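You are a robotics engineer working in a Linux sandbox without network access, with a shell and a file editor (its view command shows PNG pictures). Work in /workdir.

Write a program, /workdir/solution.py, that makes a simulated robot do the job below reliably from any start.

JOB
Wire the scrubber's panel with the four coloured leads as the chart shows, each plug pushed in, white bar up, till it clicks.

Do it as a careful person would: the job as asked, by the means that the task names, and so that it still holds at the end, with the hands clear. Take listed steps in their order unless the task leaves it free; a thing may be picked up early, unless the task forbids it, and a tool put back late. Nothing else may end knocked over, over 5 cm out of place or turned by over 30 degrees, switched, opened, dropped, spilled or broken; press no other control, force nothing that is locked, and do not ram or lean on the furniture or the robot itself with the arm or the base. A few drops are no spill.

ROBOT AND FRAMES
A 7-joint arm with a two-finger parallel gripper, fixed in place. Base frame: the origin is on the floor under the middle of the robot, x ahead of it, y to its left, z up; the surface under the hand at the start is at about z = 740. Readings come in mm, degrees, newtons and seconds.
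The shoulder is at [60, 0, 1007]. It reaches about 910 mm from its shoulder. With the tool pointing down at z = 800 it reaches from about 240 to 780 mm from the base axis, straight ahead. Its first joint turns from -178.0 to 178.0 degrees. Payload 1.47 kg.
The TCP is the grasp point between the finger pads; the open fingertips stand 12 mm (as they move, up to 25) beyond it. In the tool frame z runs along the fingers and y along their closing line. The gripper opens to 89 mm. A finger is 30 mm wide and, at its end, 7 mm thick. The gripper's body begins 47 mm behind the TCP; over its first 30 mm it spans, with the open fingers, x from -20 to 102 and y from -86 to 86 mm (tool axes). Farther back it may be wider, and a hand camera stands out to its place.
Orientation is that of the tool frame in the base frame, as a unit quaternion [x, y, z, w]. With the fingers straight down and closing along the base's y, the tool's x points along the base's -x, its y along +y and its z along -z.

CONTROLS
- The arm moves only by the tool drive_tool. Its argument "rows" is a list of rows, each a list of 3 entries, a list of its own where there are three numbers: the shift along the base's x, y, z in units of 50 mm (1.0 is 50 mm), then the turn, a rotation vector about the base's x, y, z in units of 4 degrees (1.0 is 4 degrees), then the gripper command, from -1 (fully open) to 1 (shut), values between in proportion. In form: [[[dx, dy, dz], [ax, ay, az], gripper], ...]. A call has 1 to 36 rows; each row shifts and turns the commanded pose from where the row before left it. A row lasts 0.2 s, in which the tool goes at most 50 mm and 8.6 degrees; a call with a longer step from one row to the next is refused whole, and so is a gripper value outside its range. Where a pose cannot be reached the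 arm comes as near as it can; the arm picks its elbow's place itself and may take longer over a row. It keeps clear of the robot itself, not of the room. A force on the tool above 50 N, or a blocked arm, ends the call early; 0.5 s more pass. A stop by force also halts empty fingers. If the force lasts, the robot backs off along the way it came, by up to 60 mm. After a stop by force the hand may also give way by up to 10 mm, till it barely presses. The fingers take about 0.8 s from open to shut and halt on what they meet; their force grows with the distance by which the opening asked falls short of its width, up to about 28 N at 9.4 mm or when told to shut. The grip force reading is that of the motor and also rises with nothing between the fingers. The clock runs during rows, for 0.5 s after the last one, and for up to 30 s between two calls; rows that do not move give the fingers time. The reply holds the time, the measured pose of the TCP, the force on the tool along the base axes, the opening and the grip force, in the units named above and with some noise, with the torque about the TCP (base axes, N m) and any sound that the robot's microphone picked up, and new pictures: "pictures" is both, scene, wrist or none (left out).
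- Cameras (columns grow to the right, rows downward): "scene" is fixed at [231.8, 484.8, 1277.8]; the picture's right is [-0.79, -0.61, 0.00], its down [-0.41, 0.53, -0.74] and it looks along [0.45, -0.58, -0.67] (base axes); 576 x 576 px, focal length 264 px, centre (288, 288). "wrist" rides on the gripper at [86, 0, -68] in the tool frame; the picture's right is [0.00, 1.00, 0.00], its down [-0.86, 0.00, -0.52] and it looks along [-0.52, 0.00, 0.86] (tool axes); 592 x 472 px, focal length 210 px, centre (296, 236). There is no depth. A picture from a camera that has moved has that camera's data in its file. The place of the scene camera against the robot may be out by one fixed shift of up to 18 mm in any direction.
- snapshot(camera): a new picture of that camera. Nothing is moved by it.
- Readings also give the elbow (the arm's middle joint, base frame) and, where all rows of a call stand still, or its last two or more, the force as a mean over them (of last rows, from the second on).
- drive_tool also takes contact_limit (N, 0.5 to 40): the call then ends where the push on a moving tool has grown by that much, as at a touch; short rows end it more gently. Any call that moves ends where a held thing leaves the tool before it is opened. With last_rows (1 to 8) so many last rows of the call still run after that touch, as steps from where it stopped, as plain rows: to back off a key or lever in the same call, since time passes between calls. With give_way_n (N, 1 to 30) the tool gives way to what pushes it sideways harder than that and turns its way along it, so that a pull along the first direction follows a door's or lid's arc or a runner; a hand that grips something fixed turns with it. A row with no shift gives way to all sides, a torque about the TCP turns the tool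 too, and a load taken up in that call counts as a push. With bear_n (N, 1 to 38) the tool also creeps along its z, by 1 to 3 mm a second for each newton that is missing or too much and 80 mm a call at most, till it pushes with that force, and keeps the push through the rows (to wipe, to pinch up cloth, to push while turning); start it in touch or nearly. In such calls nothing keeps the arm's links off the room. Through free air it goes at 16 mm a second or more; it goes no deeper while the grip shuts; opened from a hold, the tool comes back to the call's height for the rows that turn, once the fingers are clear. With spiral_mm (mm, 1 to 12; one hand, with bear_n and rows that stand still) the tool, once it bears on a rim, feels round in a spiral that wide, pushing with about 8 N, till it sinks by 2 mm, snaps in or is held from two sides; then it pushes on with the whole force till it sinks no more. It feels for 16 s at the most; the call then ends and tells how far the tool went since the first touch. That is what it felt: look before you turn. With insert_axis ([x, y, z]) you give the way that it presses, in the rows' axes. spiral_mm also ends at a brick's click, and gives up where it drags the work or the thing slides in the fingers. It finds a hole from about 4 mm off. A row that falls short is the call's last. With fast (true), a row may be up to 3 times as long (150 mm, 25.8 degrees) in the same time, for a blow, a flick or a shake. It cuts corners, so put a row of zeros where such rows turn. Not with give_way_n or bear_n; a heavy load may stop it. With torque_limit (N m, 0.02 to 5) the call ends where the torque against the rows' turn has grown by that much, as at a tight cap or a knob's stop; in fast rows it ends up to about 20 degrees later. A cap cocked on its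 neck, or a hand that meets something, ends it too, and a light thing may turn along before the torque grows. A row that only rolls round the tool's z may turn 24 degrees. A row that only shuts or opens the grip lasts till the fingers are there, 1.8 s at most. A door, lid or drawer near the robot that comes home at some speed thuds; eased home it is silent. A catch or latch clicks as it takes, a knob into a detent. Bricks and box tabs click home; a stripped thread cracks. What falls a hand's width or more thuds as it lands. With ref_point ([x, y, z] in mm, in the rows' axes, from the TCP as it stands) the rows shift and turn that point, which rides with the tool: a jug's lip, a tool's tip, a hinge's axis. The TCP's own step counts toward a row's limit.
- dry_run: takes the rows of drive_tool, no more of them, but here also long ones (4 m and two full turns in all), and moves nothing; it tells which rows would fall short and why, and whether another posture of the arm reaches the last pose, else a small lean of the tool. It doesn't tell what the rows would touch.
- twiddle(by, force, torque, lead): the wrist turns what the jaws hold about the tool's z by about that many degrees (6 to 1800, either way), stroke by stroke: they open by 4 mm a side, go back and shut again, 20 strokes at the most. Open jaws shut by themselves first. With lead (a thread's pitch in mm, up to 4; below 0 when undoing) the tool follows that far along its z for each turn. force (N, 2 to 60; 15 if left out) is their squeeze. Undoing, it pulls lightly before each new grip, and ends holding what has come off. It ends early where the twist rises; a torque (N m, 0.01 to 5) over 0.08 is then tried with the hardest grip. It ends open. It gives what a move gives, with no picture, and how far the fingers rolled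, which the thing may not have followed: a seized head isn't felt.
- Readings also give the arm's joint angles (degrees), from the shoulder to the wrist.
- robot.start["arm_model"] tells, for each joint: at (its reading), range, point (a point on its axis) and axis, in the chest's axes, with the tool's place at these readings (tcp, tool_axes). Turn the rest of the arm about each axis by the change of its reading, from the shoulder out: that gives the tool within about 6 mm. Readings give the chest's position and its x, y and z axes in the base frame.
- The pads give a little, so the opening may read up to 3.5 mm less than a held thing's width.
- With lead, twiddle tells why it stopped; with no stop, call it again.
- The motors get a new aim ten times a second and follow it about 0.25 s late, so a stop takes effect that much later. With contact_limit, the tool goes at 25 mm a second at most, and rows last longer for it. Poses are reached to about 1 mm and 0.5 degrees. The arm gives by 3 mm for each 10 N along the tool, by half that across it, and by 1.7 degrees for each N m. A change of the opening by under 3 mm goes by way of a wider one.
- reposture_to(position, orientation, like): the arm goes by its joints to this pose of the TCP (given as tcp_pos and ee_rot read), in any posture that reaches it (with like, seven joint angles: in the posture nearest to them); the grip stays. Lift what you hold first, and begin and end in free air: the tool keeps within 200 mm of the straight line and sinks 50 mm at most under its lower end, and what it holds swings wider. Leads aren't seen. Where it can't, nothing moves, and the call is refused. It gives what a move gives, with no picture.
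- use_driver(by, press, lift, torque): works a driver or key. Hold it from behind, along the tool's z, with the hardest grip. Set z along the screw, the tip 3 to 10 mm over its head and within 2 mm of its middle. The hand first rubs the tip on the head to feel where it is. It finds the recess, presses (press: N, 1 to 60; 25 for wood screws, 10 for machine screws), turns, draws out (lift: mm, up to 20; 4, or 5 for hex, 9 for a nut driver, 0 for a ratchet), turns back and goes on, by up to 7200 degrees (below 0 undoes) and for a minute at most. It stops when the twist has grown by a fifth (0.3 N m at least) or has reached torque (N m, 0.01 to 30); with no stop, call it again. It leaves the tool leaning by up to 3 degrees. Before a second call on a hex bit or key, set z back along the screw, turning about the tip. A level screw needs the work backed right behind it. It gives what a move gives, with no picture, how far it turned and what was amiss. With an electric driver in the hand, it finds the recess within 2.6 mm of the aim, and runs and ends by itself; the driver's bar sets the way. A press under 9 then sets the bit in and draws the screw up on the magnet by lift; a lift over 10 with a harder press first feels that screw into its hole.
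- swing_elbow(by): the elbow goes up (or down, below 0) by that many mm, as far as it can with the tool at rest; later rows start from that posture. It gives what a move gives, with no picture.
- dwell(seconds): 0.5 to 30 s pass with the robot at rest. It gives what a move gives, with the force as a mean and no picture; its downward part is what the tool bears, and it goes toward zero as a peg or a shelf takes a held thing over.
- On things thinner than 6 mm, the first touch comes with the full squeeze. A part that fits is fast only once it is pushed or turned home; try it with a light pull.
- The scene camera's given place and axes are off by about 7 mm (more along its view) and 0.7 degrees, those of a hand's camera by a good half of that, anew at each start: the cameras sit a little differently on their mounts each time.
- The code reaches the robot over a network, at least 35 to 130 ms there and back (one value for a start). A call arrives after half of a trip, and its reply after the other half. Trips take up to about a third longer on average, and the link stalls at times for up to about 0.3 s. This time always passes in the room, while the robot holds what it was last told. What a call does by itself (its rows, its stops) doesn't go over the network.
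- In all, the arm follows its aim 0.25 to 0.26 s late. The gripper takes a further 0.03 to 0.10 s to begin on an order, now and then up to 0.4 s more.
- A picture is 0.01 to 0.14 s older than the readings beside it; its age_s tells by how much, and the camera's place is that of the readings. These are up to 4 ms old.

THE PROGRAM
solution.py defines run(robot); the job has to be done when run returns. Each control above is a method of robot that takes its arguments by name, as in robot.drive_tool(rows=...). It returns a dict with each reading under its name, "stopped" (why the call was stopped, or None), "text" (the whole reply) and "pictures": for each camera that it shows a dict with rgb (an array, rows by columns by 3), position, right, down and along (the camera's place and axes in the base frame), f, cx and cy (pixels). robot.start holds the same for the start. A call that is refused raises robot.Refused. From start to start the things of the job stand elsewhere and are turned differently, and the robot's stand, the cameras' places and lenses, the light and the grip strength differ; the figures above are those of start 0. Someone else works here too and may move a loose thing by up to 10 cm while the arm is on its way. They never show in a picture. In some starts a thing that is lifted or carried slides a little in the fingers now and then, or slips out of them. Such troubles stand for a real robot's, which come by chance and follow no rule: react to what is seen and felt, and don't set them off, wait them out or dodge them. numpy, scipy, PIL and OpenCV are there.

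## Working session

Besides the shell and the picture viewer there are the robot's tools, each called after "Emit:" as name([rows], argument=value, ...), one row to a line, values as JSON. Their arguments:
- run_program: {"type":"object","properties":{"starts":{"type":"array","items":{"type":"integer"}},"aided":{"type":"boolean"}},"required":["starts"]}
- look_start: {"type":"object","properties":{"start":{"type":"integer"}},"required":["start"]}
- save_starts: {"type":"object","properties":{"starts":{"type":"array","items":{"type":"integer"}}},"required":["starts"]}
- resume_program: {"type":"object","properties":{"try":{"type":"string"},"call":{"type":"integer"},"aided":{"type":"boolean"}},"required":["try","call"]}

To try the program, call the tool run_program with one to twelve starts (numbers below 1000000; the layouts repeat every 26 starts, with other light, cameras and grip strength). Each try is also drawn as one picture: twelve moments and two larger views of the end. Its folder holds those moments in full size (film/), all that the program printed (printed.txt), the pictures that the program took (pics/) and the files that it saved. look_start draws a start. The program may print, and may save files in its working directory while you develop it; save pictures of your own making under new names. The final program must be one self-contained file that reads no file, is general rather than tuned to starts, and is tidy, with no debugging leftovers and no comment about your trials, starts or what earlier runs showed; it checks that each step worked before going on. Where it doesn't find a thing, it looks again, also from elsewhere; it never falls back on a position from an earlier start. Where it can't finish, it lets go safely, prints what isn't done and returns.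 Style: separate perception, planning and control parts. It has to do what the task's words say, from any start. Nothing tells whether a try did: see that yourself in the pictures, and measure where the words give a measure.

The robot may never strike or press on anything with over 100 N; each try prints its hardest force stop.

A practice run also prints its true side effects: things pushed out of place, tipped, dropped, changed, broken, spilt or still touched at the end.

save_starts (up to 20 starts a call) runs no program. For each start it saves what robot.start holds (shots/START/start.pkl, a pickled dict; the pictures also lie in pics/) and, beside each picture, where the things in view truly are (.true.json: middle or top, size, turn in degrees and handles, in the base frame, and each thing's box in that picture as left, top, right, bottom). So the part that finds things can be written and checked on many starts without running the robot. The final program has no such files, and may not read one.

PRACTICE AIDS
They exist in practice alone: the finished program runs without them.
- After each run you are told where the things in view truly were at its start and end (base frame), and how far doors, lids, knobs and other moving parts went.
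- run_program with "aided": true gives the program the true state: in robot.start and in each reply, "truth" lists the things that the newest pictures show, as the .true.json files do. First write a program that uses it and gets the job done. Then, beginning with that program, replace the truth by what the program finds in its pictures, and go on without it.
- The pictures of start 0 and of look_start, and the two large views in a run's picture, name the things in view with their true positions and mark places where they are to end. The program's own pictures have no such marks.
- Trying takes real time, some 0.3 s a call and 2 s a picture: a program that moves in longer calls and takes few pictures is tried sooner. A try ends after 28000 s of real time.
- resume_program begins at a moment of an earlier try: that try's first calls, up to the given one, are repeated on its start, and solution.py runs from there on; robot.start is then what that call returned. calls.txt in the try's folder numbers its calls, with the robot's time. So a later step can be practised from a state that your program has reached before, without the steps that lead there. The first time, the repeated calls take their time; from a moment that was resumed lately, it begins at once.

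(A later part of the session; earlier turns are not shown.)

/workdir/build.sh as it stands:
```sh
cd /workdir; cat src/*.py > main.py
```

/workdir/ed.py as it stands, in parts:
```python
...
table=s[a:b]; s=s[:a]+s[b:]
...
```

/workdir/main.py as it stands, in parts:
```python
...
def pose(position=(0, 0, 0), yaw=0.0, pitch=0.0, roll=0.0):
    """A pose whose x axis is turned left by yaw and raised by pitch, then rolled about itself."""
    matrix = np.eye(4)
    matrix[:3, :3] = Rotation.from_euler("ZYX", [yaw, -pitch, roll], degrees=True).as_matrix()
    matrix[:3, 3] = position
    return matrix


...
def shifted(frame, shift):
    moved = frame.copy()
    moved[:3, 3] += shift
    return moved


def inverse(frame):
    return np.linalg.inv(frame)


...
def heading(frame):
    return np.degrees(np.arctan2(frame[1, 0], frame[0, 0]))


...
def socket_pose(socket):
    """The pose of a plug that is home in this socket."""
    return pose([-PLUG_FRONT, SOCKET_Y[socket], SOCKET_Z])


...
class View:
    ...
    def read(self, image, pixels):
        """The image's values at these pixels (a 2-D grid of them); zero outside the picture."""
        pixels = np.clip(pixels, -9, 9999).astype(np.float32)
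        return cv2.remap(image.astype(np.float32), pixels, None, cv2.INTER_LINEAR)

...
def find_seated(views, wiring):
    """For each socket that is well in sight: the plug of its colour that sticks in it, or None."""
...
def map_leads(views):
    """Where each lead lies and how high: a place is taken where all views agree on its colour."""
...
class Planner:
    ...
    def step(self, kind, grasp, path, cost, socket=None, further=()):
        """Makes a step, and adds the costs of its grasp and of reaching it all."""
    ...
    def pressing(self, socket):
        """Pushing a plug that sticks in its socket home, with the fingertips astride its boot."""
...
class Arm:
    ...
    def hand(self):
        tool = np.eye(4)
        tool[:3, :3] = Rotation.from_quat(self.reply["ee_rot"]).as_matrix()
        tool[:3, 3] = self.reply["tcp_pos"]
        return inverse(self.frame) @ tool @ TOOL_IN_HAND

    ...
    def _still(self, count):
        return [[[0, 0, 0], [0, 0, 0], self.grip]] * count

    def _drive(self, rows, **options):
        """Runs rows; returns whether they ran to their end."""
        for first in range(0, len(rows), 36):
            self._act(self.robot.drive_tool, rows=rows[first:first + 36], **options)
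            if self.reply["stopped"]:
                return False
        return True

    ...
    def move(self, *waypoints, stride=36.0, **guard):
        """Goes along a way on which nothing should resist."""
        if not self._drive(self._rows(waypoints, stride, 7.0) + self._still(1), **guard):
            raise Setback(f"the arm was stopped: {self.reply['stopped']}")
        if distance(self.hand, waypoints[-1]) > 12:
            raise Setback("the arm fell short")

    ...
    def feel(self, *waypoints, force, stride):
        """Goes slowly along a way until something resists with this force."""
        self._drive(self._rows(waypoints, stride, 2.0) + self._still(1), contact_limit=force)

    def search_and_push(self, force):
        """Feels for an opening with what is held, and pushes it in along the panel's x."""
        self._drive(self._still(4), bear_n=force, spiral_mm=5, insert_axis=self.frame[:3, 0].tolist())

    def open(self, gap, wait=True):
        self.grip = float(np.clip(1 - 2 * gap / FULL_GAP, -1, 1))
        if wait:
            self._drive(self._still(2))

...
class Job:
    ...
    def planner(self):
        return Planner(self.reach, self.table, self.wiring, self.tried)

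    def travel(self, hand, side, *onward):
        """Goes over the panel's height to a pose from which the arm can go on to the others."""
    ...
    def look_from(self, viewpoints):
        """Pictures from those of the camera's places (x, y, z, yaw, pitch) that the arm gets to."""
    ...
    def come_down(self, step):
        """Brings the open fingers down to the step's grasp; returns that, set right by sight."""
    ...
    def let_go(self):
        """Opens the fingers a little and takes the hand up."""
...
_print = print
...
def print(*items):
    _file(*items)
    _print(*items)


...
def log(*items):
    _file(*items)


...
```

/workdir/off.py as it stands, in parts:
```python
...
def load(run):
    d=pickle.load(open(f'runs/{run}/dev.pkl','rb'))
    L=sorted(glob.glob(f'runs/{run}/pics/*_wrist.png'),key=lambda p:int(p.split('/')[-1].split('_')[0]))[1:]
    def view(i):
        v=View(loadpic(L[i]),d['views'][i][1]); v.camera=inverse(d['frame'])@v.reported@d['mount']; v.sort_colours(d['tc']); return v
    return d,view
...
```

View /workdir/v/b.png

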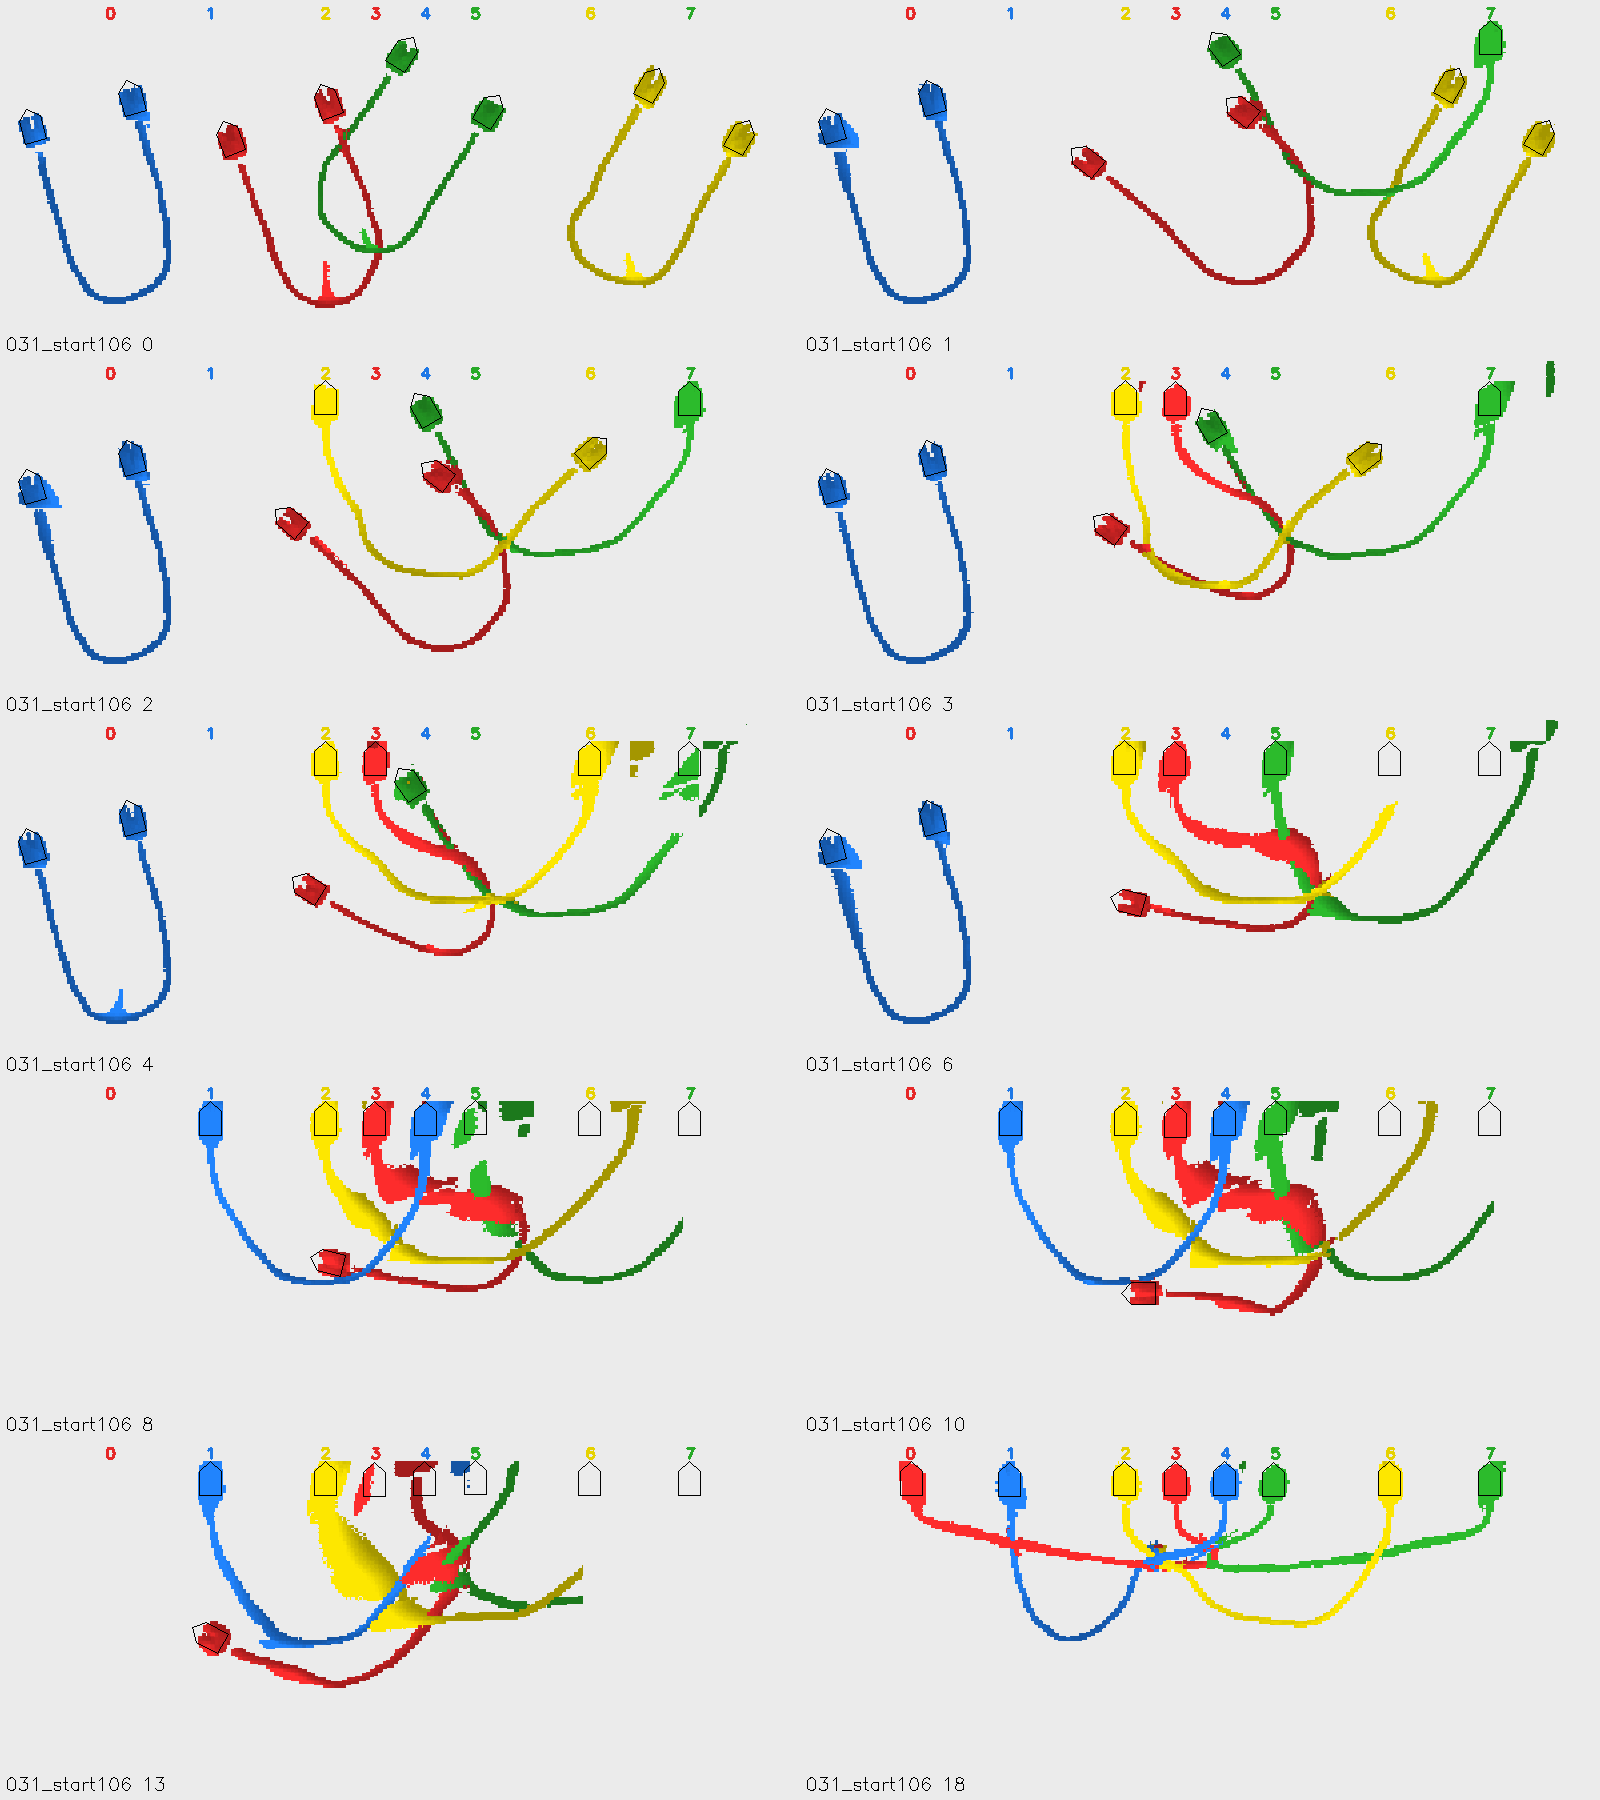

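View /workdir/v/a.png

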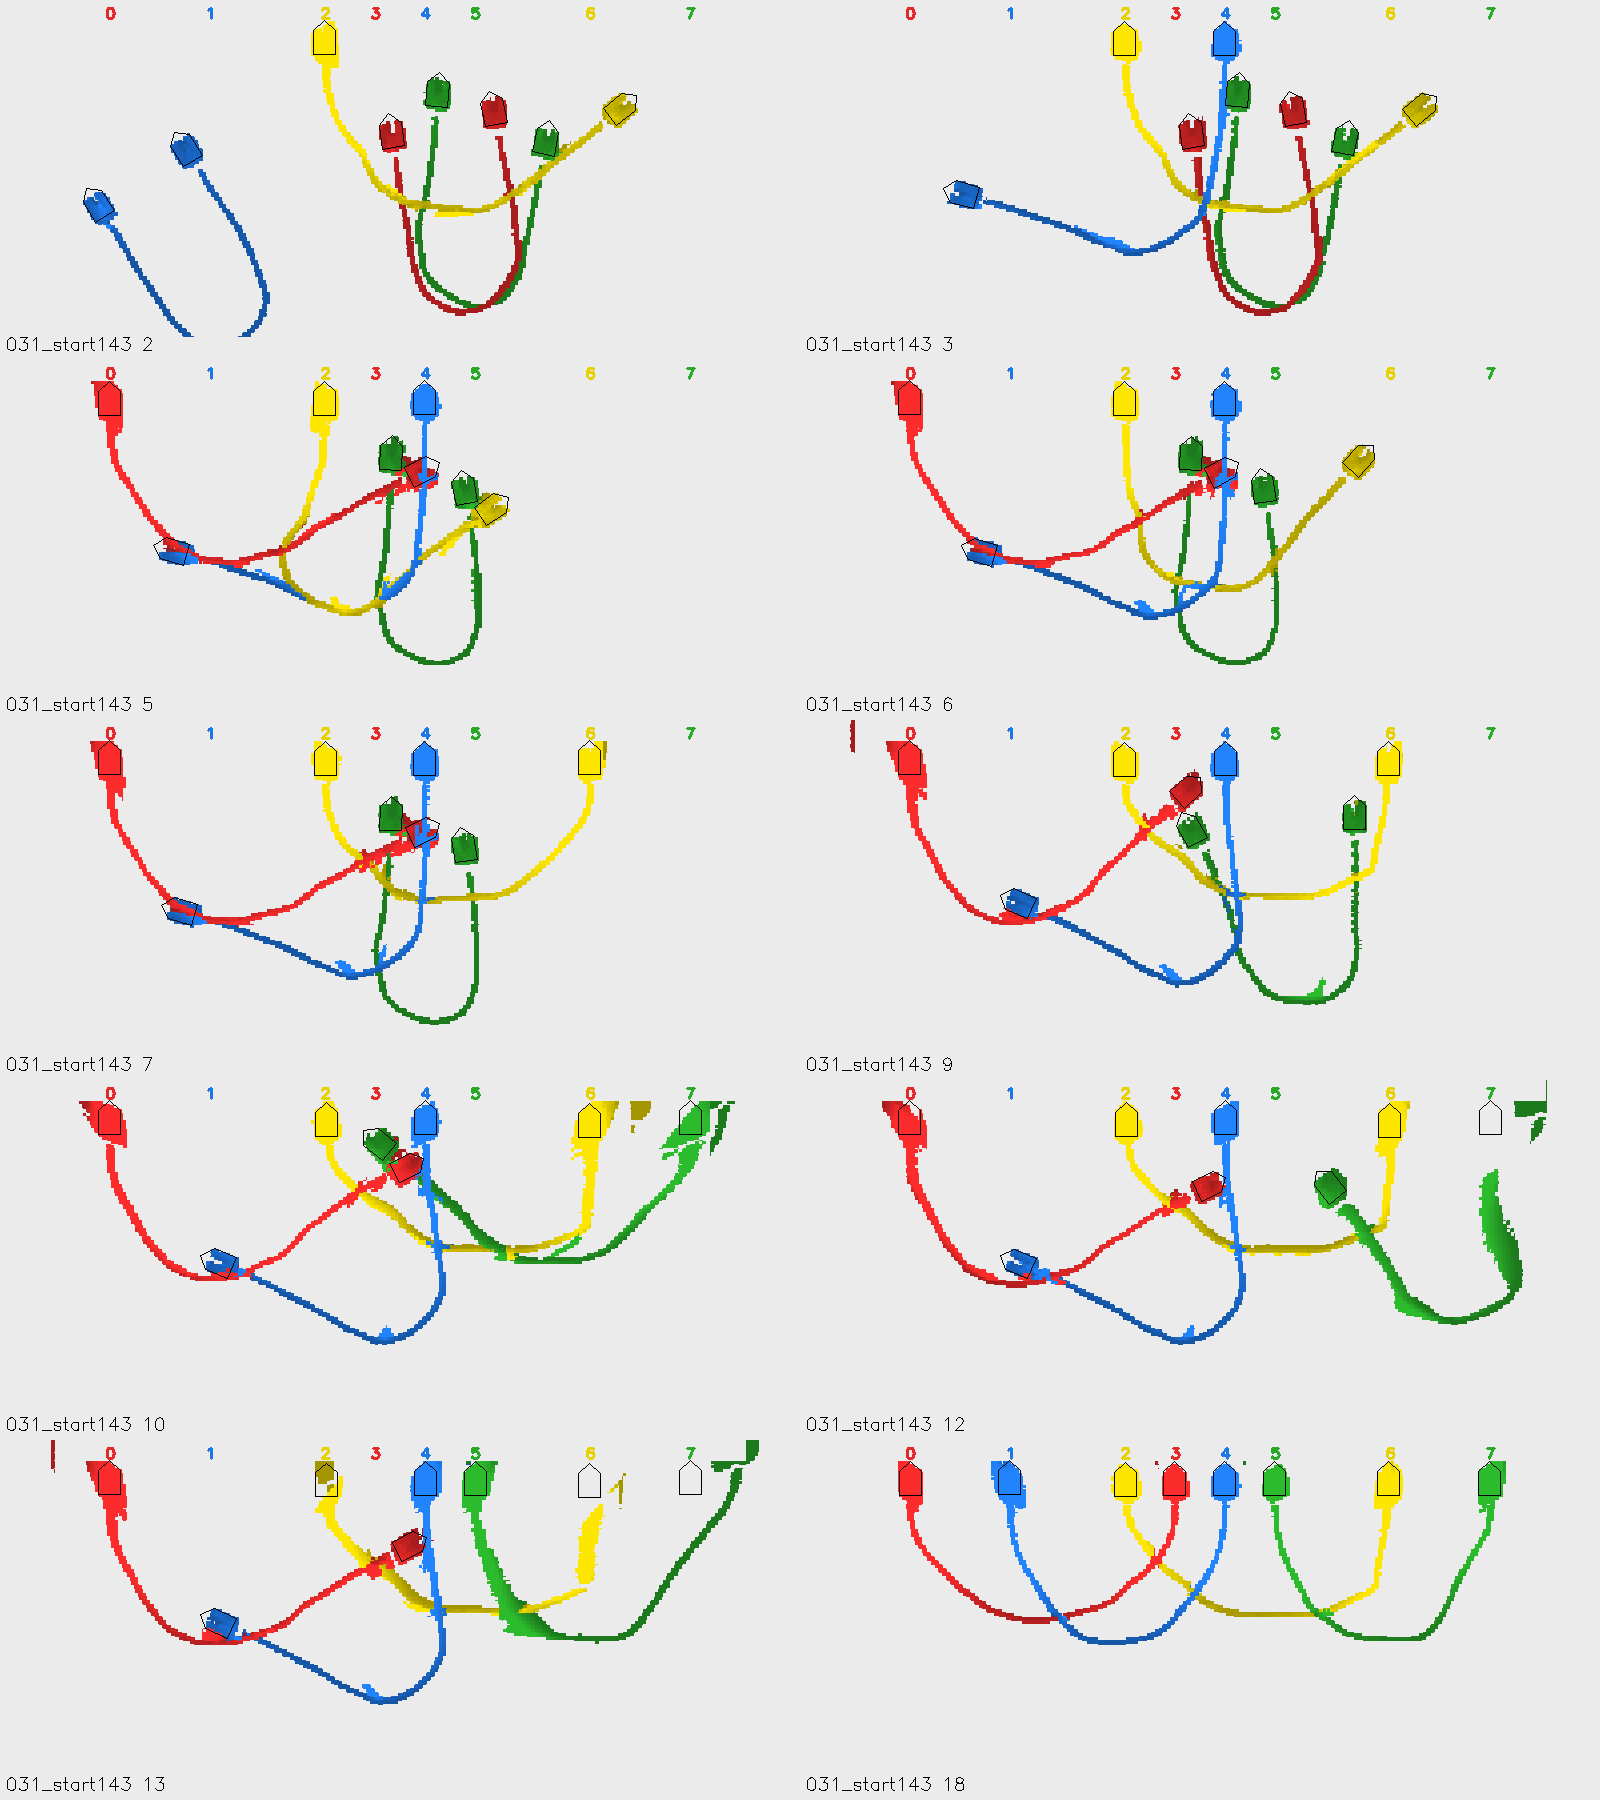

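```bash
cd /workdir && export OMP_NUM_THREADS=1 && cat > prs.py <<'E'
import sys,glob,pickle,re,numpy as np
from main import *
import builtins; print=builtins.print
for d in sorted(glob.glob('runs/0*_start*')):
    if int(d[5:8])<int(sys.argv[1]): continue
    try: D=pickle.load(open(d+'/dev.pkl','rb')); L=open(d+'/log.txt').read().split('\n')
    except Exception: continue
    def off(k,s):
        S=D['surveys'][k]['seated']; o={s:p[:3,3]-socket_pose(s)[:3,3] for s,(c,p,m) in S.items()}
        med=np.median([v[0] for v in o.values()]); return np.round(o[s]-[med,0,0],1)
    k=-1
    for l in L:
        if l.startswith('SURVEY'): k=int(l.split()[1])
        if l.startswith('STEP press') and k+1<len(D['surveys']):
            s=int(l.split()[5])
            try: print(d[5:],k,s,re.search(r'\] (\[.*?\])',l).group(1),off(k,s),off(k+1,s))
            except Exception as e: pass
E
python3 prs.py 26; grep -n "def measure_seated" -A50 src/c_plugs.py
```

```text
026_start26 9 2 [ 0. -4.  0.] [-0.4 -0.2  0.4] [-0.1  0.   0. ]
026_start26 9 6 [ 0. -4.  0.] [-0.3  0.1 -0.5] [-0.4  0.  -0.3]
026_start26 10 6 [  0. -10.   0.] [-0.4  0.  -0.3] [-0.3  0.4 -0.5]
026_start26 11 2 [  0. -10.   0.] [-0.3  0.   0.2] [-0.3  0.1  0. ]
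026_start31 19 5 [ 0. -4.  0.] [-0.7  1.7  0.2] [-1.   1.6  0.6]
026_start31 20 2 [ 0. -4.  0.] [-0.3 -0.4  0.2] [-0.3 -0.4 -0.2]
026_start31 20 5 [  0. -10.   0.] [-1.   1.6  0.6] [-1.2  1.7  1.4]
026_start31 21 2 [  0. -10.   0.] [-0.3 -0.4 -0.2] [-0.4 -0.5 -0.1]
026_start32 11 7 [  0. -16.   0.] [-0.3  0.   0.1] [-0.1 -0.2  0. ]
026_start32 11 3 [ 0. -4.  0.] [-0.4  0.2  0.1] [0.  0.2 0.1]
026_start32 11 2 [ 0. -4.  0.] [-0.6 -0.2  0.6] [-0.4 -0.1  0.2]
026_start32 12 2 [  0. -10.   0.] [-0.4 -0.1  0.2] [-0.2 -0.2 -0. ]
026_start34 12 7 [ 0. -4.  0.] [-0.6  0.2  0.4] [-0.7 -0.   0.3]
026_start34 13 2 [ 0. -4.  0.] [-0.4 -0.4 -0.5] [-0.  -0.1 -0.3]
026_start34 13 7 [  0. -10.   0.] [-0.7 -0.   0.3] [-0.6  0.1  0.4]
026_start35 8 7 [ 0. -4.  0.] [-0.3  0.2  0.2] [-0.1  0.  -0. ]
026_start35 9 2 [ 0. -4.  0.] [-0.4  0.   0.3] [-0.1  0.   0. ]
026_start36 11 2 [ 0. -4.  0.] [-0.3 -0.2  0.2] [-0.4 -0.2  0.1]
026_start36 12 5 [ 0. -4.  0.] [-0.3 -0.2  0.3] [ 0.  -0.3  0. ]
026_start36 12 2 [  0. -10.   0.] [-0.4 -0.2  0.1] [-0.5 -0.2  0. ]
026_start41 14 0 [ 0. -4.  0.] [-0.4 -0.3 -0.7] [-0.1 -0.4 -0.9]
026_start41 15 2 [ 0. -4.  0.] [-0.4 -0.4  0.2] [-0.3 -0.3  0. ]
026_start41 16 2 [  0. -10.   0.] [-0.3 -0.3  0. ] [-0.4 -0.4  0. ]
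026_start42 9 2 [ 0. -4.  0.] [-0.3 -0.1  0.1] [-0.1  0.1  0. ]
026_start44 11 7 [ 0. -4.  0.] [-0.4  0.4  0.6] [-0.4  0.   1.5]
026_start44 12 3 [ 0. -4.  0.] [-0.3  0.4 -0.2] [-0.   0.1 -0.5]
026_start44 12 7 [  0. -10.   0.] [-0.4  0.   1.5] [-0.3  0.   1.4]
026_start45 8 7 [  0. -10.   0.] [ 0.2 -0.1  0.3] [0.2 0.3 0.1]
026_start45 8 5 [ 0. -4.  0.] [ 0.4 -0.3  0.2] [-0.4 -0.   0.3]
026_start45 8 4 [ 0. -4.  0.] [-0.2 -0.  -0.4] [-0.6 -0.1 -0.4]
026_start45 8 2 [ 0. -4.  0.] [-0.3 -0.2  1.1] [-0.2 -0.1 -0.3]
026_start45 8 1 [ 0. -4.  0.] [ 1.3 -0.1 -0.8] [ 0.4  0.2 -0.4]
026_start45 8 0 [ 0. -4.  0.] [-0.5 -0.9  0.5] [0.8 0.  0. ]
026_start45 13 4 [  0. -10.   0.] [-0.3 -0.2 -0.6] [-0.2 -0.4 -0.5]
026_start59 9 2 [ 0. -4.  0.] [-0.3 -0.3  0.2] [-0.2 -0.5  0.1]
026_start59 10 6 [ 0. -4.  0.] [-0.4  0.   0.5] [-0.3 -0.1  0.4]
026_start59 10 4 [ 0. -4.  0.] [-0.3 -0.2 -0.1] [ 0.  -0.3 -0.3]
026_start59 11 2 [  0. -10.   0.] [-0.4 -0.4  0.1] [-0.1 -0.5  0. ]
026_start59 11 6 [  0. -10.   0.] [-0.3 -0.1  0.4] [-0.4  0.1  1. ]
029_start91 11 4 [ 0. -4.  0.] [-2.7 -2.1 -0.1] [-2.1 -2.5 -0.7]
029_start91 15 6 [ 0. -4.  0.] [-2.4  1.6  1.2] [-1.3  0.7  1.4]
029_start91 15 4 [  0. -10.   0.] [-1.9 -1.9  0. ] [-1.1 -2.2  1.5]
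029_start91 16 6 [  0. -10.   0.] [-1.3  0.7  1.4] [-0.1  0.1  0.8]
031_start106 9 3 [ 0. -4.  0.] [-2.8 -1.1  0.5] [-2.1 -0.8 -0.2]
031_start106 16 5 [ 0. -4.  0.] [-1.   2.2  0.5] [-0.9  1.9  0. ]
031_start106 17 5 [  0. -10.   0.] [-0.9  1.9  0. ] [-0.8  2.   0.1]
031_start108 12 7 [  0. -16.   0.] [-1.8  0.9 -0.5] [-2.   0.5 -1.5]
031_start108 13 7 [  0. -22.   0.] [-2.   0.5 -1.5] [-2.1  0.4 -1.4]
031_start108 14 7 [  0. -10.   0.] [-2.1  0.4 -1.4] [-1.4 -0.  -1.3]
031_start108 15 7 [  0. -16.   0.] [-1.4 -0.  -1.3] [-1.3 -0.1 -1.5]
031_start132 22 3 [ 0. -4.  0.] [-1.7  0.6  0.3] [-0.2  0.3 -0.9]
031_start143 8 2 [ 0. -4.  0.] [-2.8 -1.2  1.9] [-0.8  0.2 -0.7]
031_start143 17 2 [  0. -10.   0.] [-1.3 -0.4 -0.2] [-1.1 -0.8 -0.4]
031_start83 11 2 [ 0. -4.  0.] [-1.2 -0.8 -0.6] [-0.8 -0.2 -1. ]
333:def measure_seated(patches, colour, home):
334-    """The plug that sticks in a socket, home or a little short of it; None if there is none."""
335-    if (patches[0].content[:, 0] > 0.25).mean() <= 0.05:
336-        return None
337-    starts = [shifted(home, [x, 0, 0]) for x in (0, -8)]
338-    fits = [refine_plug(patches, start, [10, 0.5, 0.2, 0, 2, 0], pivot=18) for start in starts]
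339-    fit, cost = min(fits, key=lambda fit: fit[1])
340-    plug = Plug(colour, fit, match_of(patches, cost))
341-    x, y, z = plug.place - home[:3, 3]
342-    log("      socket", SOCKET_Y.index(home[1, 3]), np.round([x, y, z], 1), round(plug.pitch, 1), "match", round(plug.match, 2), len(patches))
343-    in_line = -13 < x < 4 and max(abs(y), abs(z)) < 4
344-    return plug if in_line and plug.match > 0.6 + 0.018 * max(0, -x - 2) else None
345-
346-
347-def find_seated(views, wiring):
348-    """For each socket that is well in sight: the plug of its colour that sticks in it, or None."""
349-    found = {}
350-    for socket, colour in enumerate(wiring):
351-        home = socket_pose(socket)
352-        near = [view for view in views if distance(view.camera, home) < 330]
353-        patches = patches_of(near, colour, home[:3, 3] - [4, 0, 0], on_table=False)[:2]
354-        if patches:
355-            found[socket] = measure_seated(patches, colour, home)
356-    return found
357-
358-
359-def measure_held(view, colour, hand, expected):
360-    """The pose, in the hand's frame, of the plug between the fingers; None if there is none.
361-
362-    One picture tells the plug's bearing well, but its distance and pitch only roughly. So the
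363-    distance stays as expected, and so does the pitch unless it has clearly changed.
364-    """
365-    patch = Patch(view, colour, transform(hand, expected[:3, 3]), on_table=False, in_hand=True)
366-    if (patch.content[:, 0] > 0.25).mean() < 0.04:
367-        return None
368-    starts = [hand @ expected @ pose([x, 0, z]) for x, z in ((0, 0), (4, 3), (-4, -4))]
369-    fits = [refine_plug([patch], start, [15, 1, 15, 0, 40, 0]) for start in starts]
370-    seen = inverse(hand) @ min(fits, key=lambda fit: fit[1])[0]
371-    eye = transform(inverse(hand), view.camera[:3, 3])
372-    sight = (seen[:3, 3] - eye) / np.linalg.norm(seen[:3, 3] - eye)
373-    turn = np.degrees(Rotation.from_matrix(seen[:3, :3] @ expected[:3, :3].T).magnitude())
374-    log("   in hand: off", (seen[:3, 3] - expected[:3, 3]).round(1), "pitch", round(Plug("", seen, 0).pitch - Plug("", expected, 0).pitch, 1))
375-    held = (seen if turn > 8 else expected).copy()
376-    held[:3, 3] = eye + sight * ((expected[:3, 3] - eye) @ sight)
377-    return held
378-
379-
380-def held_by_touch(held, hand, error):
381-    """Slides a held plug's pose along the camera's line of sight, so that its x changes by error."""
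382-    sight = held[:3, 3] - CAMERA_IN_HAND
383-    return shifted(held, sight * np.clip(error, -6, 6) / (hand[0, :3] @ sight))
```

```bash
cd /workdir && cat exp.sh x8.py; cat src/z_dev.py; cat runs/030_start107/log.txt | tail -40 | cut -c1-200; tail -3 runs/030_start107/calls.txt; head -c 600 runs/030_start107/calls.txt
```

```text
# exp.sh run file : builds solution.py = main + calibration of run + experiment
cd /workdir; sh build.sh; python3 - "$1" "$2" <<'P'
import sys,pickle,numpy as np
d=pickle.load(open(f'runs/{sys.argv[1]}/dev.pkl','rb'))
s=open('main.py').read()+f'''
def prepared(robot):
    job=Job(robot); a=job.arm
    a.frame=np.array({d['frame'].tolist()}); a.mount=np.array({d['mount'].tolist()}); a.table_colour=np.array({d['tc'].tolist()}); job.wiring={d['wiring']}
    a.grip=1.0 if robot.start['grip_force']>10 else 1-2*robot.start['finger_gap']/FULL_GAP
    return job,a
def show(a,tag,held=np.eye(4),ref=np.zeros(3)):
    h=a.hand@held
    print(tag,'t',a.reply['time_s'],(h[:3,3]-ref).round(1),Rotation.from_matrix(h[:3,:3]).as_euler('ZYX',degrees=True).round(1),'F',(a.frame[:3,:3].T@a.reply['contact_force']).round(1),'gap',a.gap,'J',np.round(a.reply['joint angles']).astype(int).tolist())
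'''+open(sys.argv[2]).read()
open('solution.py','w').write(s)
P
def run(robot):
    job,a=prepared(robot); home=socket_pose(0); held=pose([4.9,-0.7,-18.2])
    def rep(tag):
        h=a.hand@held; F=a.frame[:3,:3].T@a.reply['contact_force']
        _print(tag,(h[:3,3]-home[:3,3]).round(1),'F',F.round(1),a.reply.get('heard') or '')
    def row(dx): return [[(a.frame[:3,0]*dx/50).tolist(),[0,0,0],a.grip]]
    a._drive(a._still(3)); rep('start')
    def seen(tag):
        p=find_seated([a.look()],job.wiring).get(0)
    for out in (3,4,5,6.5):
        n=int(out/0.5) if out==3 else 1
        for i in range(1):
            a._drive(row(-out/4)*4+a._still(3)); rep('pull %.1f'%out)
        here=a.hand
        a.open(34); a._drive(a._still(4)); rep(' opened')
        a.open(0); a._drive(a._still(2)); rep(' closed')
        x0=a.hand[0,3]
        a.feel(shifted(a.hand,[9,0,0]),force=2,stride=0.3); rep(' touch2')
        a.feel(shifted(a.hand,[9,0,0]),force=14,stride=0.3); rep(' push14')
        a._drive(a._still(3)); rep(' rest')


# DEV
import pickle as _pickle
_views = []


_print = print


def _file(*items):
    with open("log.txt", "a") as f:
        _print(*items, file=f)


def print(*items):
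    _file(*items)
    _print(*items)


def describe(plug):
    return "%s %s yaw %.1f pitch %.1f roll %.1f match %.2f" % (
        plug.colour, plug.place.round(1), heading(plug.pose), plug.pitch, plug.roll, plug.match)


def log(*items):
    _file(*items)


_n = [0]


def log_reply(reply):
    if reply.get("heard") or reply["stopped"]:
        _file("      t", reply["time_s"], "LIMIT" if "out of reach" in reply["text"] else "", "heard", reply.get("heard"), "stop", str(reply["stopped"])[:90], reply["contact_force"])


def log_view(arm):
    _views.append((arm.reply["pictures"]["wrist"]["position"], arm.gap, arm.reply["time_s"]))


def log_fit(fit):
    _file("panel", fit.panel[:3, 3].round(2), round(heading(fit.panel), 2), "mount", fit.mount[:3, 3].round(2),
          Rotation.from_matrix(fit.mount[:3, :3]).as_rotvec(degrees=True).round(2), "agreement", round(fit.agreement, 2))


_surveys = []


def log_table(job):
    n = len(_views)
    _file("SURVEY", len(_surveys), "views", n - len(job.views), "to", n - 1, "t", job.arm.reply["time_s"], "seated", sorted(job.table.seated), "home", sorted(job.home))
    for plug in job.table.loose:
        _file("   plug", describe(plug))
    _surveys.append(dict(first=n - len(job.views), last=n - 1, side=job.arm.side, failures=[(f.kind, f.grasp.part, f.grasp.plug.pose.copy(), f.grasp.hand.copy()) for f in job.tried],
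                         loose=[(p.colour, p.pose.copy(), p.match) for p in job.table.loose],
                         seated={s: (p.colour, p.pose.copy(), p.match) for s, p in job.table.seated.items()}))
    _pickle.dump(dict(views=_views, surveys=_surveys, frame=job.arm.frame, mount=job.arm.mount, tc=job.arm.table_colour, wiring=job.wiring), open("dev.pkl", "wb"))


def log_step(step, arm):
    g = step.grasp
    _file("STEP", step.kind, g.plug.colour, g.part, "->", step.socket, "side", step.side, "gap", g.gap, "cost %.1f/%.1f" % (g.cost, step.cost),
          "hand", g.hand[:3, 3].round(), Rotation.from_matrix(g.hand[:3, :3]).as_euler("ZYX", degrees=True).round(),
          "to", step.path and step.path[-1][:3, 3].round(), "t", arm.reply["time_s"])


def joints(arm):
    return np.round(arm.reply["joint angles"]).astype(int).tolist()
      t 114.6  heard None stop stopped in row 2: the force on the tool changed by as much as was asked; the commanded pos [0.2, -0.5, 0.0]
      t 118.5  heard None stop stopped in row 17: the force on the tool changed by as much as was asked; the commanded po [-0.5, -0.2, 0.8]
      t 128.2  heard None stop stopped in row 2: the force on the tool changed by as much as was asked; the commanded pos [-1.1, -0.5, 0.2]
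      t 131.9  heard None stop stopped in row 16: the force on the tool changed by as much as was asked; the commanded po [-0.6, -0.2, 0.7]
      t 141.4  heard None stop stopped in row 2: the force on the tool changed by as much as was asked; the commanded pos [-0.2, -0.2, -0.1]
      t 146.3  heard None stop stopped in row 22: the force on the tool changed by as much as was asked; the commanded po [-1.2, -0.3, -0.7]
      t 156.2  heard None stop stopped in row 2: the force on the tool changed by as much as was asked; the commanded pos [0.3, 0.9, -0.8]
      t 162.2  heard None stop stopped in row 27: the force on the tool changed by as much as was asked; the commanded po [-0.6, 0.0, 0.7]
81 156.2 s drive_tool
82 162.2 s drive_tool
83 163.4 s drive_tool
1 0.8 s drive_tool
2 3.4 s drive_tool
3 4.5 s reposture_to
4 6.5 s dry_run
5 11.2 s drive_tool
6 12.0 s drive_tool
7 14.5 s drive_tool
8 17.1 s drive_tool
9 19.8 s reposture_to
10 19.8 s dry_run
11 22.2 s drive_tool
12 23.1 s drive_tool
13 23.2 s dry_run
14 25.9 s drive_tool
15 26.7 s drive_tool
16 26.9 s dry_run
17 29.1 s drive_tool
18 29.9 s drive_tool
19 30.4 s dry_run
20 32.4 s drive_tool
21 33.2 s drive_tool
22 36.4 s dry_run
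23 39.6 s drive_tool
24 40.4 s drive_tool
25 40.6 s dry_run
26 42.6 s drive_tool
27 43.4 s drive_tool
28 43.6 s dry_run
29 45.6 s drive_tool
30 46.4 s drive_tool
31 
```

```bash
cd /workdir && sed -n 30,60p runs/029_start107/calls.txt | tr '\n' ';'; echo; grep -vE "^      (option|remedy)|^         drag" runs/029_start107/log.txt | cut -c1-200 | sed -n 1,45p; cat runs/030_start107/printed.txt | head -40
```

```text
30 46.8 s drive_tool;31 47.0 s dry_run;32 49.0 s drive_tool;33 49.9 s drive_tool;34 50.0 s dry_run;35 52.1 s drive_tool;36 53.0 s drive_tool;37 53.2 s dry_run;38 55.4 s drive_tool;39 56.2 s drive_tool;40 75.3 s dry_run;41 80.1 s drive_tool;42 81.0 s drive_tool;43 85.0 s drive_tool;44 85.2 s dry_run;45 86.6 s drive_tool;46 97.6 s drive_tool;47 98.4 s drive_tool;48 99.9 s drive_tool;49 102.4 s drive_tool;50 111.5 s drive_tool;51 112.7 s drive_tool;52 114.3 s drive_tool;53 114.4 s dry_run;54 116.2 s drive_tool;55 117.0 s drive_tool;56 117.2 s dry_run;57 119.0 s drive_tool;58 119.8 s drive_tool;59 120.0 s dry_run;60 121.9 s drive_tool;
panel rough [580.6 374.5 740. ] 44.941807578923 0.739654338325828
panel rough [579. 371. 740.] 44.78338053097319 0.8031503245105118
   wind wrist -1 was -1 [143, -53, -88, 110, -60, 69, -154]
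panel [583.63 370.33 740.01] 44.99 mount [-2.43 -0.16 -6.39] [-0.31 -0.36 -0.53] agreement 0.98
wiring ('red', 'blue', 'yellow', 'red', 'blue', 'green', 'yellow', 'green')
SURVEY 0 views 6 to 11 t 56.2 seated [] home []
   plug red [-130.6   60.7    8.2] yaw -26.0 pitch 0.0 roll 0.0 match 0.86
   plug red [-84.7 154.    8.7] yaw -26.0 pitch 0.0 roll 0.0 match 0.85
   plug yellow [ -93.1 -186.7    8.8] yaw -24.8 pitch 0.0 roll 0.0 match 0.84
   plug yellow [-51.4 -91.8   8.5] yaw -25.4 pitch 0.0 roll 0.0 match 0.84
   plug green [-162.  -106.1    8.5] yaw -30.9 pitch 0.0 roll 0.0 match 0.89
   plug green [-108.4  -17.1    8.3] yaw -30.7 pitch 0.0 roll 0.0 match 0.89
   plug blue [-73.4 341.    8.5] yaw -6.2 pitch 0.0 roll 0.0 match 0.89
   plug blue [-85.4 237.9   8.5] yaw -6.0 pitch 0.0 roll 0.0 match 0.88
STEP insert red body -> 0 side -1 gap 36.0 cost 0.0/0.0 hand [-90. 156.  26.] [-26.   0.   0.] to [-39. 290.  57.] t 56.2
   close red [-84.6 154.2   8.7] yaw -25.8 pitch 0.0 roll 0.0 match 0.87
   down [ 0.1 -0.  -0.2]
   gap 22.1 23.0 held [  5.4   0.  -17.7] [4, 46, 52, 108, -47, 51, -119]
   in hand: off [ 2.2 -0.6 -3.1] pitch -3.8
   at [-17.4  -0.1  -0.7] held [  4.9  -0.7 -18.2]
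      t 102.4  heard None stop stopped in row 9: the force on the tool changed by as much as was asked; the commanded pos [0.5, 2.3, -1.1]
   touched [-7.3  0.1 -1. ]
      t 111.5  heard snap stop stopped in row 4: it sank and bears again, or is held from two sides; the commanded pose i [-0.6, 0.2, -1.0]
   pushed [-1.  -0.1  0.5] snap 1 [28, 58, 53, 78, -48, 68, -140]
      socket 0 [-1.3 -0.   0.3] -0.9 match 0.89 2
SURVEY 1 views 14 to 19 t 131.6 seated [0] home [0]
   plug red [-126.    62.8    8.4] yaw -50.8 pitch 0.0 roll 0.0 match 0.86
   plug yellow [ -93.1 -186.6    8. ] yaw -24.8 pitch 0.0 roll 0.0 match 0.88
   plug yellow [-51.8 -91.6   8.7] yaw -25.5 pitch 0.0 roll 0.0 match 0.86
   plug green [-108.5  -17.     8.6] yaw -30.5 pitch 0.0 roll 0.0 match 0.89
   plug green [-162.1 -105.9    8.7] yaw -30.9 pitch 0.0 roll 0.0 match 0.87
   plug blue [-73.3 341.4   8. ] yaw -6.3 pitch 0.0 roll 0.0 match 0.88
   plug blue [-85.3 238.1   8.1] yaw -6.1 pitch 0.0 roll 0.0 match 0.87
STEP insert blue body -> 4 side -1 gap 36.0 cost 0.0/0.0 hand [-91. 239.  26.] [-6.  0.  0.] to [-39. -25.  57.] t 131.6
   close blue [-85.3 238.1   8.1] yaw -6.1 pitch 0.0 roll 0.0 match 0.88
   down [ 0.6 -0.4  1.1]
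   gap 22.2 23.1 held [  5.3   0.  -19.7] [12, 50, 55, 104, -50, 54, -130]
   in hand: off [ 4.8 -0.5 -3.4] pitch 2.7
   at [-17.1  -0.4  -0.5] held [  5.9  -0.6 -19.1]
      t 172.9  heard None stop stopped in row 9: the force on the tool changed by as much as was asked; the commanded pos [1.0, 2.1, -2.0]
   touched [-7.8 -0.  -1.3]
      t 182.3  heard snap stop stopped in row 4: it sank and bears again, or is held from two sides; the commanded pose i [-0.9, 0.6, 0.6]
   pushed [-1.3 -0.2  0.9] snap 1 [-2, 58, 53, 79, -46, 69, -170]
      socket 0 [-1.2 -0.1 -0.2] 0.1 match 0.89 2
      socket 4 [-1.9 -0.4  0.3] -0.8 match 0.9 2
start [-1.3 -0.   0.8] F [ 0.1  0.7 -0.1] 
pull 3.0 [-1.3 -0.1  0.7] F [ 6.3  1.8 -1.8] 
 opened [-1.3 -0.1  0.7] F [ 0.1 -0.1  0.2] 
 closed [-1.3 -0.1  0.7] F [-0.1  0.7  0.3] 
 touch2 [-1.3 -0.1  0.7] F [-0.2 -0.5  0. ] 
 push14 [-1.3 -0.1  0.8] F [-0.5  0.2  0.8] 
 rest [-1.3 -0.1  0.8] F [-0.6 -0.5  0. ] 
pull 4.0 [-1.4 -0.1  0.7] F [ 9.9  1.4 -0.2] 
 opened [-1.3 -0.   0.7] F [-0.6 -0.4  0.1] 
 closed [-1.3 -0.   0.7] F [-0.8 -0.5  0. ] 
 touch2 [-1.4 -0.1  0.7] F [-1.1  0.4  0.2] 
 push14 [-1.3 -0.1  0.8] F [-0.6  0.3  0.7] 
 rest [-1.3 -0.1  0.8] F [-0.1 -0.4  1. ] 
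pull 5.0 [-2.2 -0.3  0.7] F [8.8 3.7 0.2] 
 opened [-2.2 -0.1  0.7] F [ 0.2 -0.1 -1.3] 
 closed [-2.2 -0.2  0.7] F [ 0.4  0.2 -0.3] 
 touch2 [-2.2 -0.1  0.7] F [-0.3 -0.  -0.1] 
 push14 [-1.2 -0.2  1.1] F [-1.1  0.6 -0.7] 
 rest [-1.2 -0.1  1. ] F [-0.8 -0.6  2.1] 
pull 6.5 [-3.4 -0.1  0.5] F [8.4 1.6 0. ] 
 opened [-3.4 -0.1  0.5] F [0.8 0.  0.2] 
 closed [-3.4 -0.1  0.5] F [-1.1 -1.  -0.4] 
 touch2 [-3.5 -0.1  0.6] F [ 0.8  0.4 -0.8] 
 push14 [-1.3 -0.1  0.9] F [-0.4  0.4  0.7] 
 rest [-1.3 -0.1  0.8] F [-1.1 -0.   0. ] 
```

```bash
cd /workdir && cat > x9.py <<'E'
def run(robot):
    job,a=prepared(robot); home=socket_pose(0); held=pose([4.9,-0.7,-18.2]); grip=a.hand
    def F(): return (a.frame[:3,:3].T@a.reply['contact_force']).round(1)
    def measure(tag):
        V=job.look_from([(-120,330,240,0,0),(-200,220,240,0,0)])
        p=find_seated(V,job.wiring)[0]; job.table.seated={0:p}; job.table.leads=map_leads(V)
        _print(tag,(p.place-home[:3,3]).round(1),'yaw %.1f pitch %.1f'%(heading(p.pose),p.pitch),'pops',a.pops,'snaps',a.snaps)
    def cock(yaw,pitch,out):
        nose=home@pose([18,0,0])
        a.feel(shifted(nose@pose(yaw=yaw,pitch=pitch)@inverse(nose)@grip,[-out,0,0]),force=16,stride=0.5)
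        _print('  cocked',((a.hand@held)[:3,3]-home[:3,3]).round(1),F(),a.reply['stopped'] and 'stopped')
        job.let_go()
    def regrip():
        a.open(34,wait=False); job.travel(shifted(grip,[-1,0,60]),-1); a.feel(shifted(grip,[-0.5,0,0]),force=7,stride=5); a.open(0)
    def press(mode):
        job.tried=[]; step=job.planner.pressing(0); job.come_down(step)
        if mode==0: a.feel(shifted(step.path[-1],[7,0,0]),force=16,stride=0.8)
        else:
            a.feel(shifted(step.path[-1],[7,0,0]),force=4,stride=0.8)
            _print('  touched',(a.hand-step.path[-1])[:3,3].round(1),F())
            try: a._drive(a._still(10),bear_n=mode,insert_axis=a.frame[:3,0].tolist())
            except Setback as e:
                _print(e); a.search_and_push(mode)
        _print('  pressed',mode,(a.hand-step.path[-1])[:3,3].round(1),F(),a.reply['stopped'])
        a.move(shifted(a.hand,[-6,0,0]),stride=4); job.let_go()
    job.let_go(); measure('at first')
    for yaw,pitch,mode in ((10,0,0),(10,0,22),(-7,7,0),(-7,7,22)):
        regrip(); cock(yaw,pitch,5); measure('cocked')
        press(mode); measure('after press %d'%mode)
E
sh exp.sh 029_start107 x9.py
```

```text
(no output)
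```

Emit:
resume_program(try="029_start107", call=50)

```text
start 107: the program ran to its end; ended at 269 s after 112 calls; force stops 0; side effects: none; picture: runs/032_start107/film.png
truly, at the start (base frame, mm): red lead middle [322.0, 334.0, 743.0]; red plug middle [415.0, 421.0, 748.0], turned -158.0 degrees; red plug middle [448.0, 322.0, 748.0], turned -157.0 degrees; blue lead middle [232.0, 449.0, 743.0]; blue plug middle [290.0, 561.0, 748.0], turned -142.0 degrees; blue plug middle [355.0, 479.0, 748.0], turned -137.0 degrees; yellow lead middle [522.0, 184.0, 745.0]; yellow plug middle [612.0, 270.0, 748.0], turned -116.0 degrees; yellow plug middle [650.0, 173.0, 748.0], turned 74.0 degrees; green lead middle [420.0, 205.0, 743.0]; green plug middle [519.0, 283.0, 748.0], turned -165.0 degrees; green plug middle [544.0, 182.0, 748.0], turned -170.0 degrees
truly, at the end (base frame, mm): red lead middle [313.0, 417.0, 755.0]; red plug middle [367.0, 566.0, 782.0], turned -131.0 degrees; red plug middle [450.0, 328.0, 748.0], turned 72.0 degrees; blue lead middle [232.0, 449.0, 743.0]; blue plug middle [290.0, 561.0, 748.0], turned -142.0 degrees; blue plug middle [355.0, 479.0, 748.0], turned -138.0 degrees; yellow lead middle [522.0, 184.0, 745.0]; yellow plug middle [612.0, 270.0, 748.0], turned -116.0 degrees; yellow plug middle [650.0, 173.0, 748.0], turned 74.0 degrees; green lead middle [420.0, 205.0, 743.0]; green plug middle [519.0, 283.0, 748.0], turned -165.0 degrees; green plug middle [544.0, 182.0, 748.0], turned -170.0 degrees
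at first [-0.8 -0.2 -0.3] yaw 0.0 pitch 0.8 pops 0 snaps 0
  cocked [-3.  -3.5  2. ] [ 7.6  4.9 -0.3] None
cocked [-2.6 -1.6 -0.3] yaw 0.0 pitch 0.8 pops 0 snaps 0
  pressed 0 [-0.7  2.1 -1.8] [-1.8  0.4  0.8] stopped in row 21: the force on the tool changed by as much as was asked; the commanded pose now lies on the row's line, as far along as the tool got
after press 0 [-1.8 -0.2 -0.7] yaw 0.0 pitch 2.3 pops 0 snaps 0
  cocked [-3.5 -3.2  0.6] [ 9.7  4.2 -0.8] None
cocked [-3.4 -1.6 -1.3] yaw 0.0 pitch 4.0 pops 0 snaps 0
  touched [-3.3  0.3  0.2] [-0.4  0.6  0.2]
  pressed 22 [-0.9  1.3 -0.8] [-21.4  -3.    5.8] None
after press 22 [-2.4 -0.7  1.5] yaw 0.0 pitch -4.5 pops 0 snaps 0
  cocked [-2.2  2.5 -2. ] [6.5 0.  0.6] None
cocked [-3.1  1.  -0.3] yaw 0.0 pitch 0.8 pops 0 snaps 0
  pressed 0 [-1.9 -0.8 -1.3] [-1.6  0.8 -0.8] stopped in row 21: the force on the tool changed by as much as was asked; the commanded pose now lies on the row's line, as far along as the tool got
after press 0 [-2.4 -0.2 -1.2] yaw 0.0 pitch 3.8 pops 0 snaps 0
  cocked [-4.1  2.6 -0.7] [ 5. -2.  1.] None
cocked [-5.5  1.5 -1.2] yaw 0.0 pitch 3.2 pops 0 snaps 0
  touched [-5.2  0.  -1.1] [-0.7  0.6  0.1]
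  pressed 22 [-1.9 -0.5 -3.9] [-20.7  -5.    4.5] None
after press 22 [-3.   0.9  1.6] yaw 0.0 pitch -4.9 pops 0 snaps 0
```

```bash
cd /workdir && python3 - <<'E'
import glob,re,numpy as np
for f in sorted(glob.glob('runs/0*/log.txt')):
    P=[(np.array(m.group(1).split(),float),int(m.group(2))) for m in re.finditer(r'pushed \[(.*?)\] snap (\d+)',open(f).read())]
    if len(P)<4: continue
    med=np.median([p[0] for p,s in P if s] or [0])
    o=[(np.round(p-[med,0,0],1).tolist(),s) for p,s in P if (s and p[0]-med<-1.3) or (not s and p[0]-med>-7)]
    if o: print(f[5:-8],round(med,1),o)
E
grep -h "heard" runs/0*/log.txt | grep -v "heard None" | sed -E 's/.*heard (.*) stop .*/\1/' | cut -c1-40 | sort | uniq -c | sort -rn | head; grep -B12 -A3 "heard pop" runs/026_start45/log.txt | cut -c1-170
```

```text
020_start50 -0.6 [([-4.0, 0.7, 3.6], 0)]
020_start66 -1.0 [([-4.4, -0.8, 5.0], 0), ([-2.6, -0.3, 4.5], 0), ([-1.9, 0.5, 4.2], 0), ([-4.3, -0.5, 4.4], 0)]
024_start51 -1.8 [([-4.5, 0.1, 5.7], 0), ([-5.5, 0.2, 6.5], 0), ([-1.1, -0.9, 4.5], 0), ([-2.5, -0.8, -3.4], 0), ([-4.4, -0.7, -6.6], 0)]
025_start73 -0.7 [([-5.8, 0.4, -1.1], 0), ([-4.8, -0.2, -0.3], 0), ([-2.7, 0.5, 2.4], 1)]
025_start81 -1.5 [([-3.0, -0.4, -1.8], 0), ([-2.1, -0.3, -1.4], 0)]
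026_start26 -0.7 [([-1.9, 2.8, -6.2], 1)]
026_start45 -0.6 [([-2.4, 0.2, 1.6], 1)]
029_start107 -0.8 [([-6.0, -1.5, -1.6], 0), ([-6.2, -0.3, 1.0], 0), ([-1.8, -1.3, -2.7], 0), ([-2.8, 0.4, -1.8], 0), ([-2.0, -1.2, -4.0], 1)]
029_start57 -0.9 [([-2.0, 0.6, -1.2], 0)]
031_start117 -1.0 [([-1.4, -0.8, 1.1], 1)]
031_start132 -0.4 [([-1.7, -0.2, 1.5], 1), ([-1.7, 0.1, -0.1], 1)]
    593 snap
     16 pop
      4 thud
      socket 5 [-1.4 -0.   0.5] -1.3 match 0.91 2
      socket 7 [-1.2  0.   0.2] -0.5 match 0.91 1
SURVEY 6 views 53 to 56 t 471.2 seated [0, 2, 3, 4, 5, 7] home [0, 2, 3, 4, 5, 7]
   plug yellow [-182.6 -160.7    8.6] yaw -80.9 pitch 0.0 roll 0.0 match 0.84
   plug blue [-84.9 221.2   8.2] yaw 49.0 pitch 0.0 roll 0.0 match 0.86
      option yellow 6 regret 0.0 cover 2.0 burden 0.0 None
      option blue 1 regret 0.0 cover 0.0 burden 0.0 33.5
      remedy blue 1 ('drag', 'cable', 10.9)
      remedy yellow 6 ('lay', 'body', 18.7)
STEP drag blue cable -> None side 1 gap 22.0 cost 6.9/16.6 hand [-120.  181.   25.] [49.  0.  0.] to [-128.  137.   26.] t 471.2
   down [-0.6  0.  -0.4]
   gap 4.2 28.0 held [ 53.4   0.  -16.9] [97, 38, -46, 115, 40, 44, 112]
      t 503.5  heard pop stop None [-0.9, -0.7, 0.4]
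      socket 0 [-1.7 -0.8  0.5] -0.7 match 0.89 2
      socket 2 [-0.7 -0.1  0.1] -0.4 match 0.89 1
      socket 4 [-1.7 -0.1 -0.5] 2.0 match 0.92 2
```

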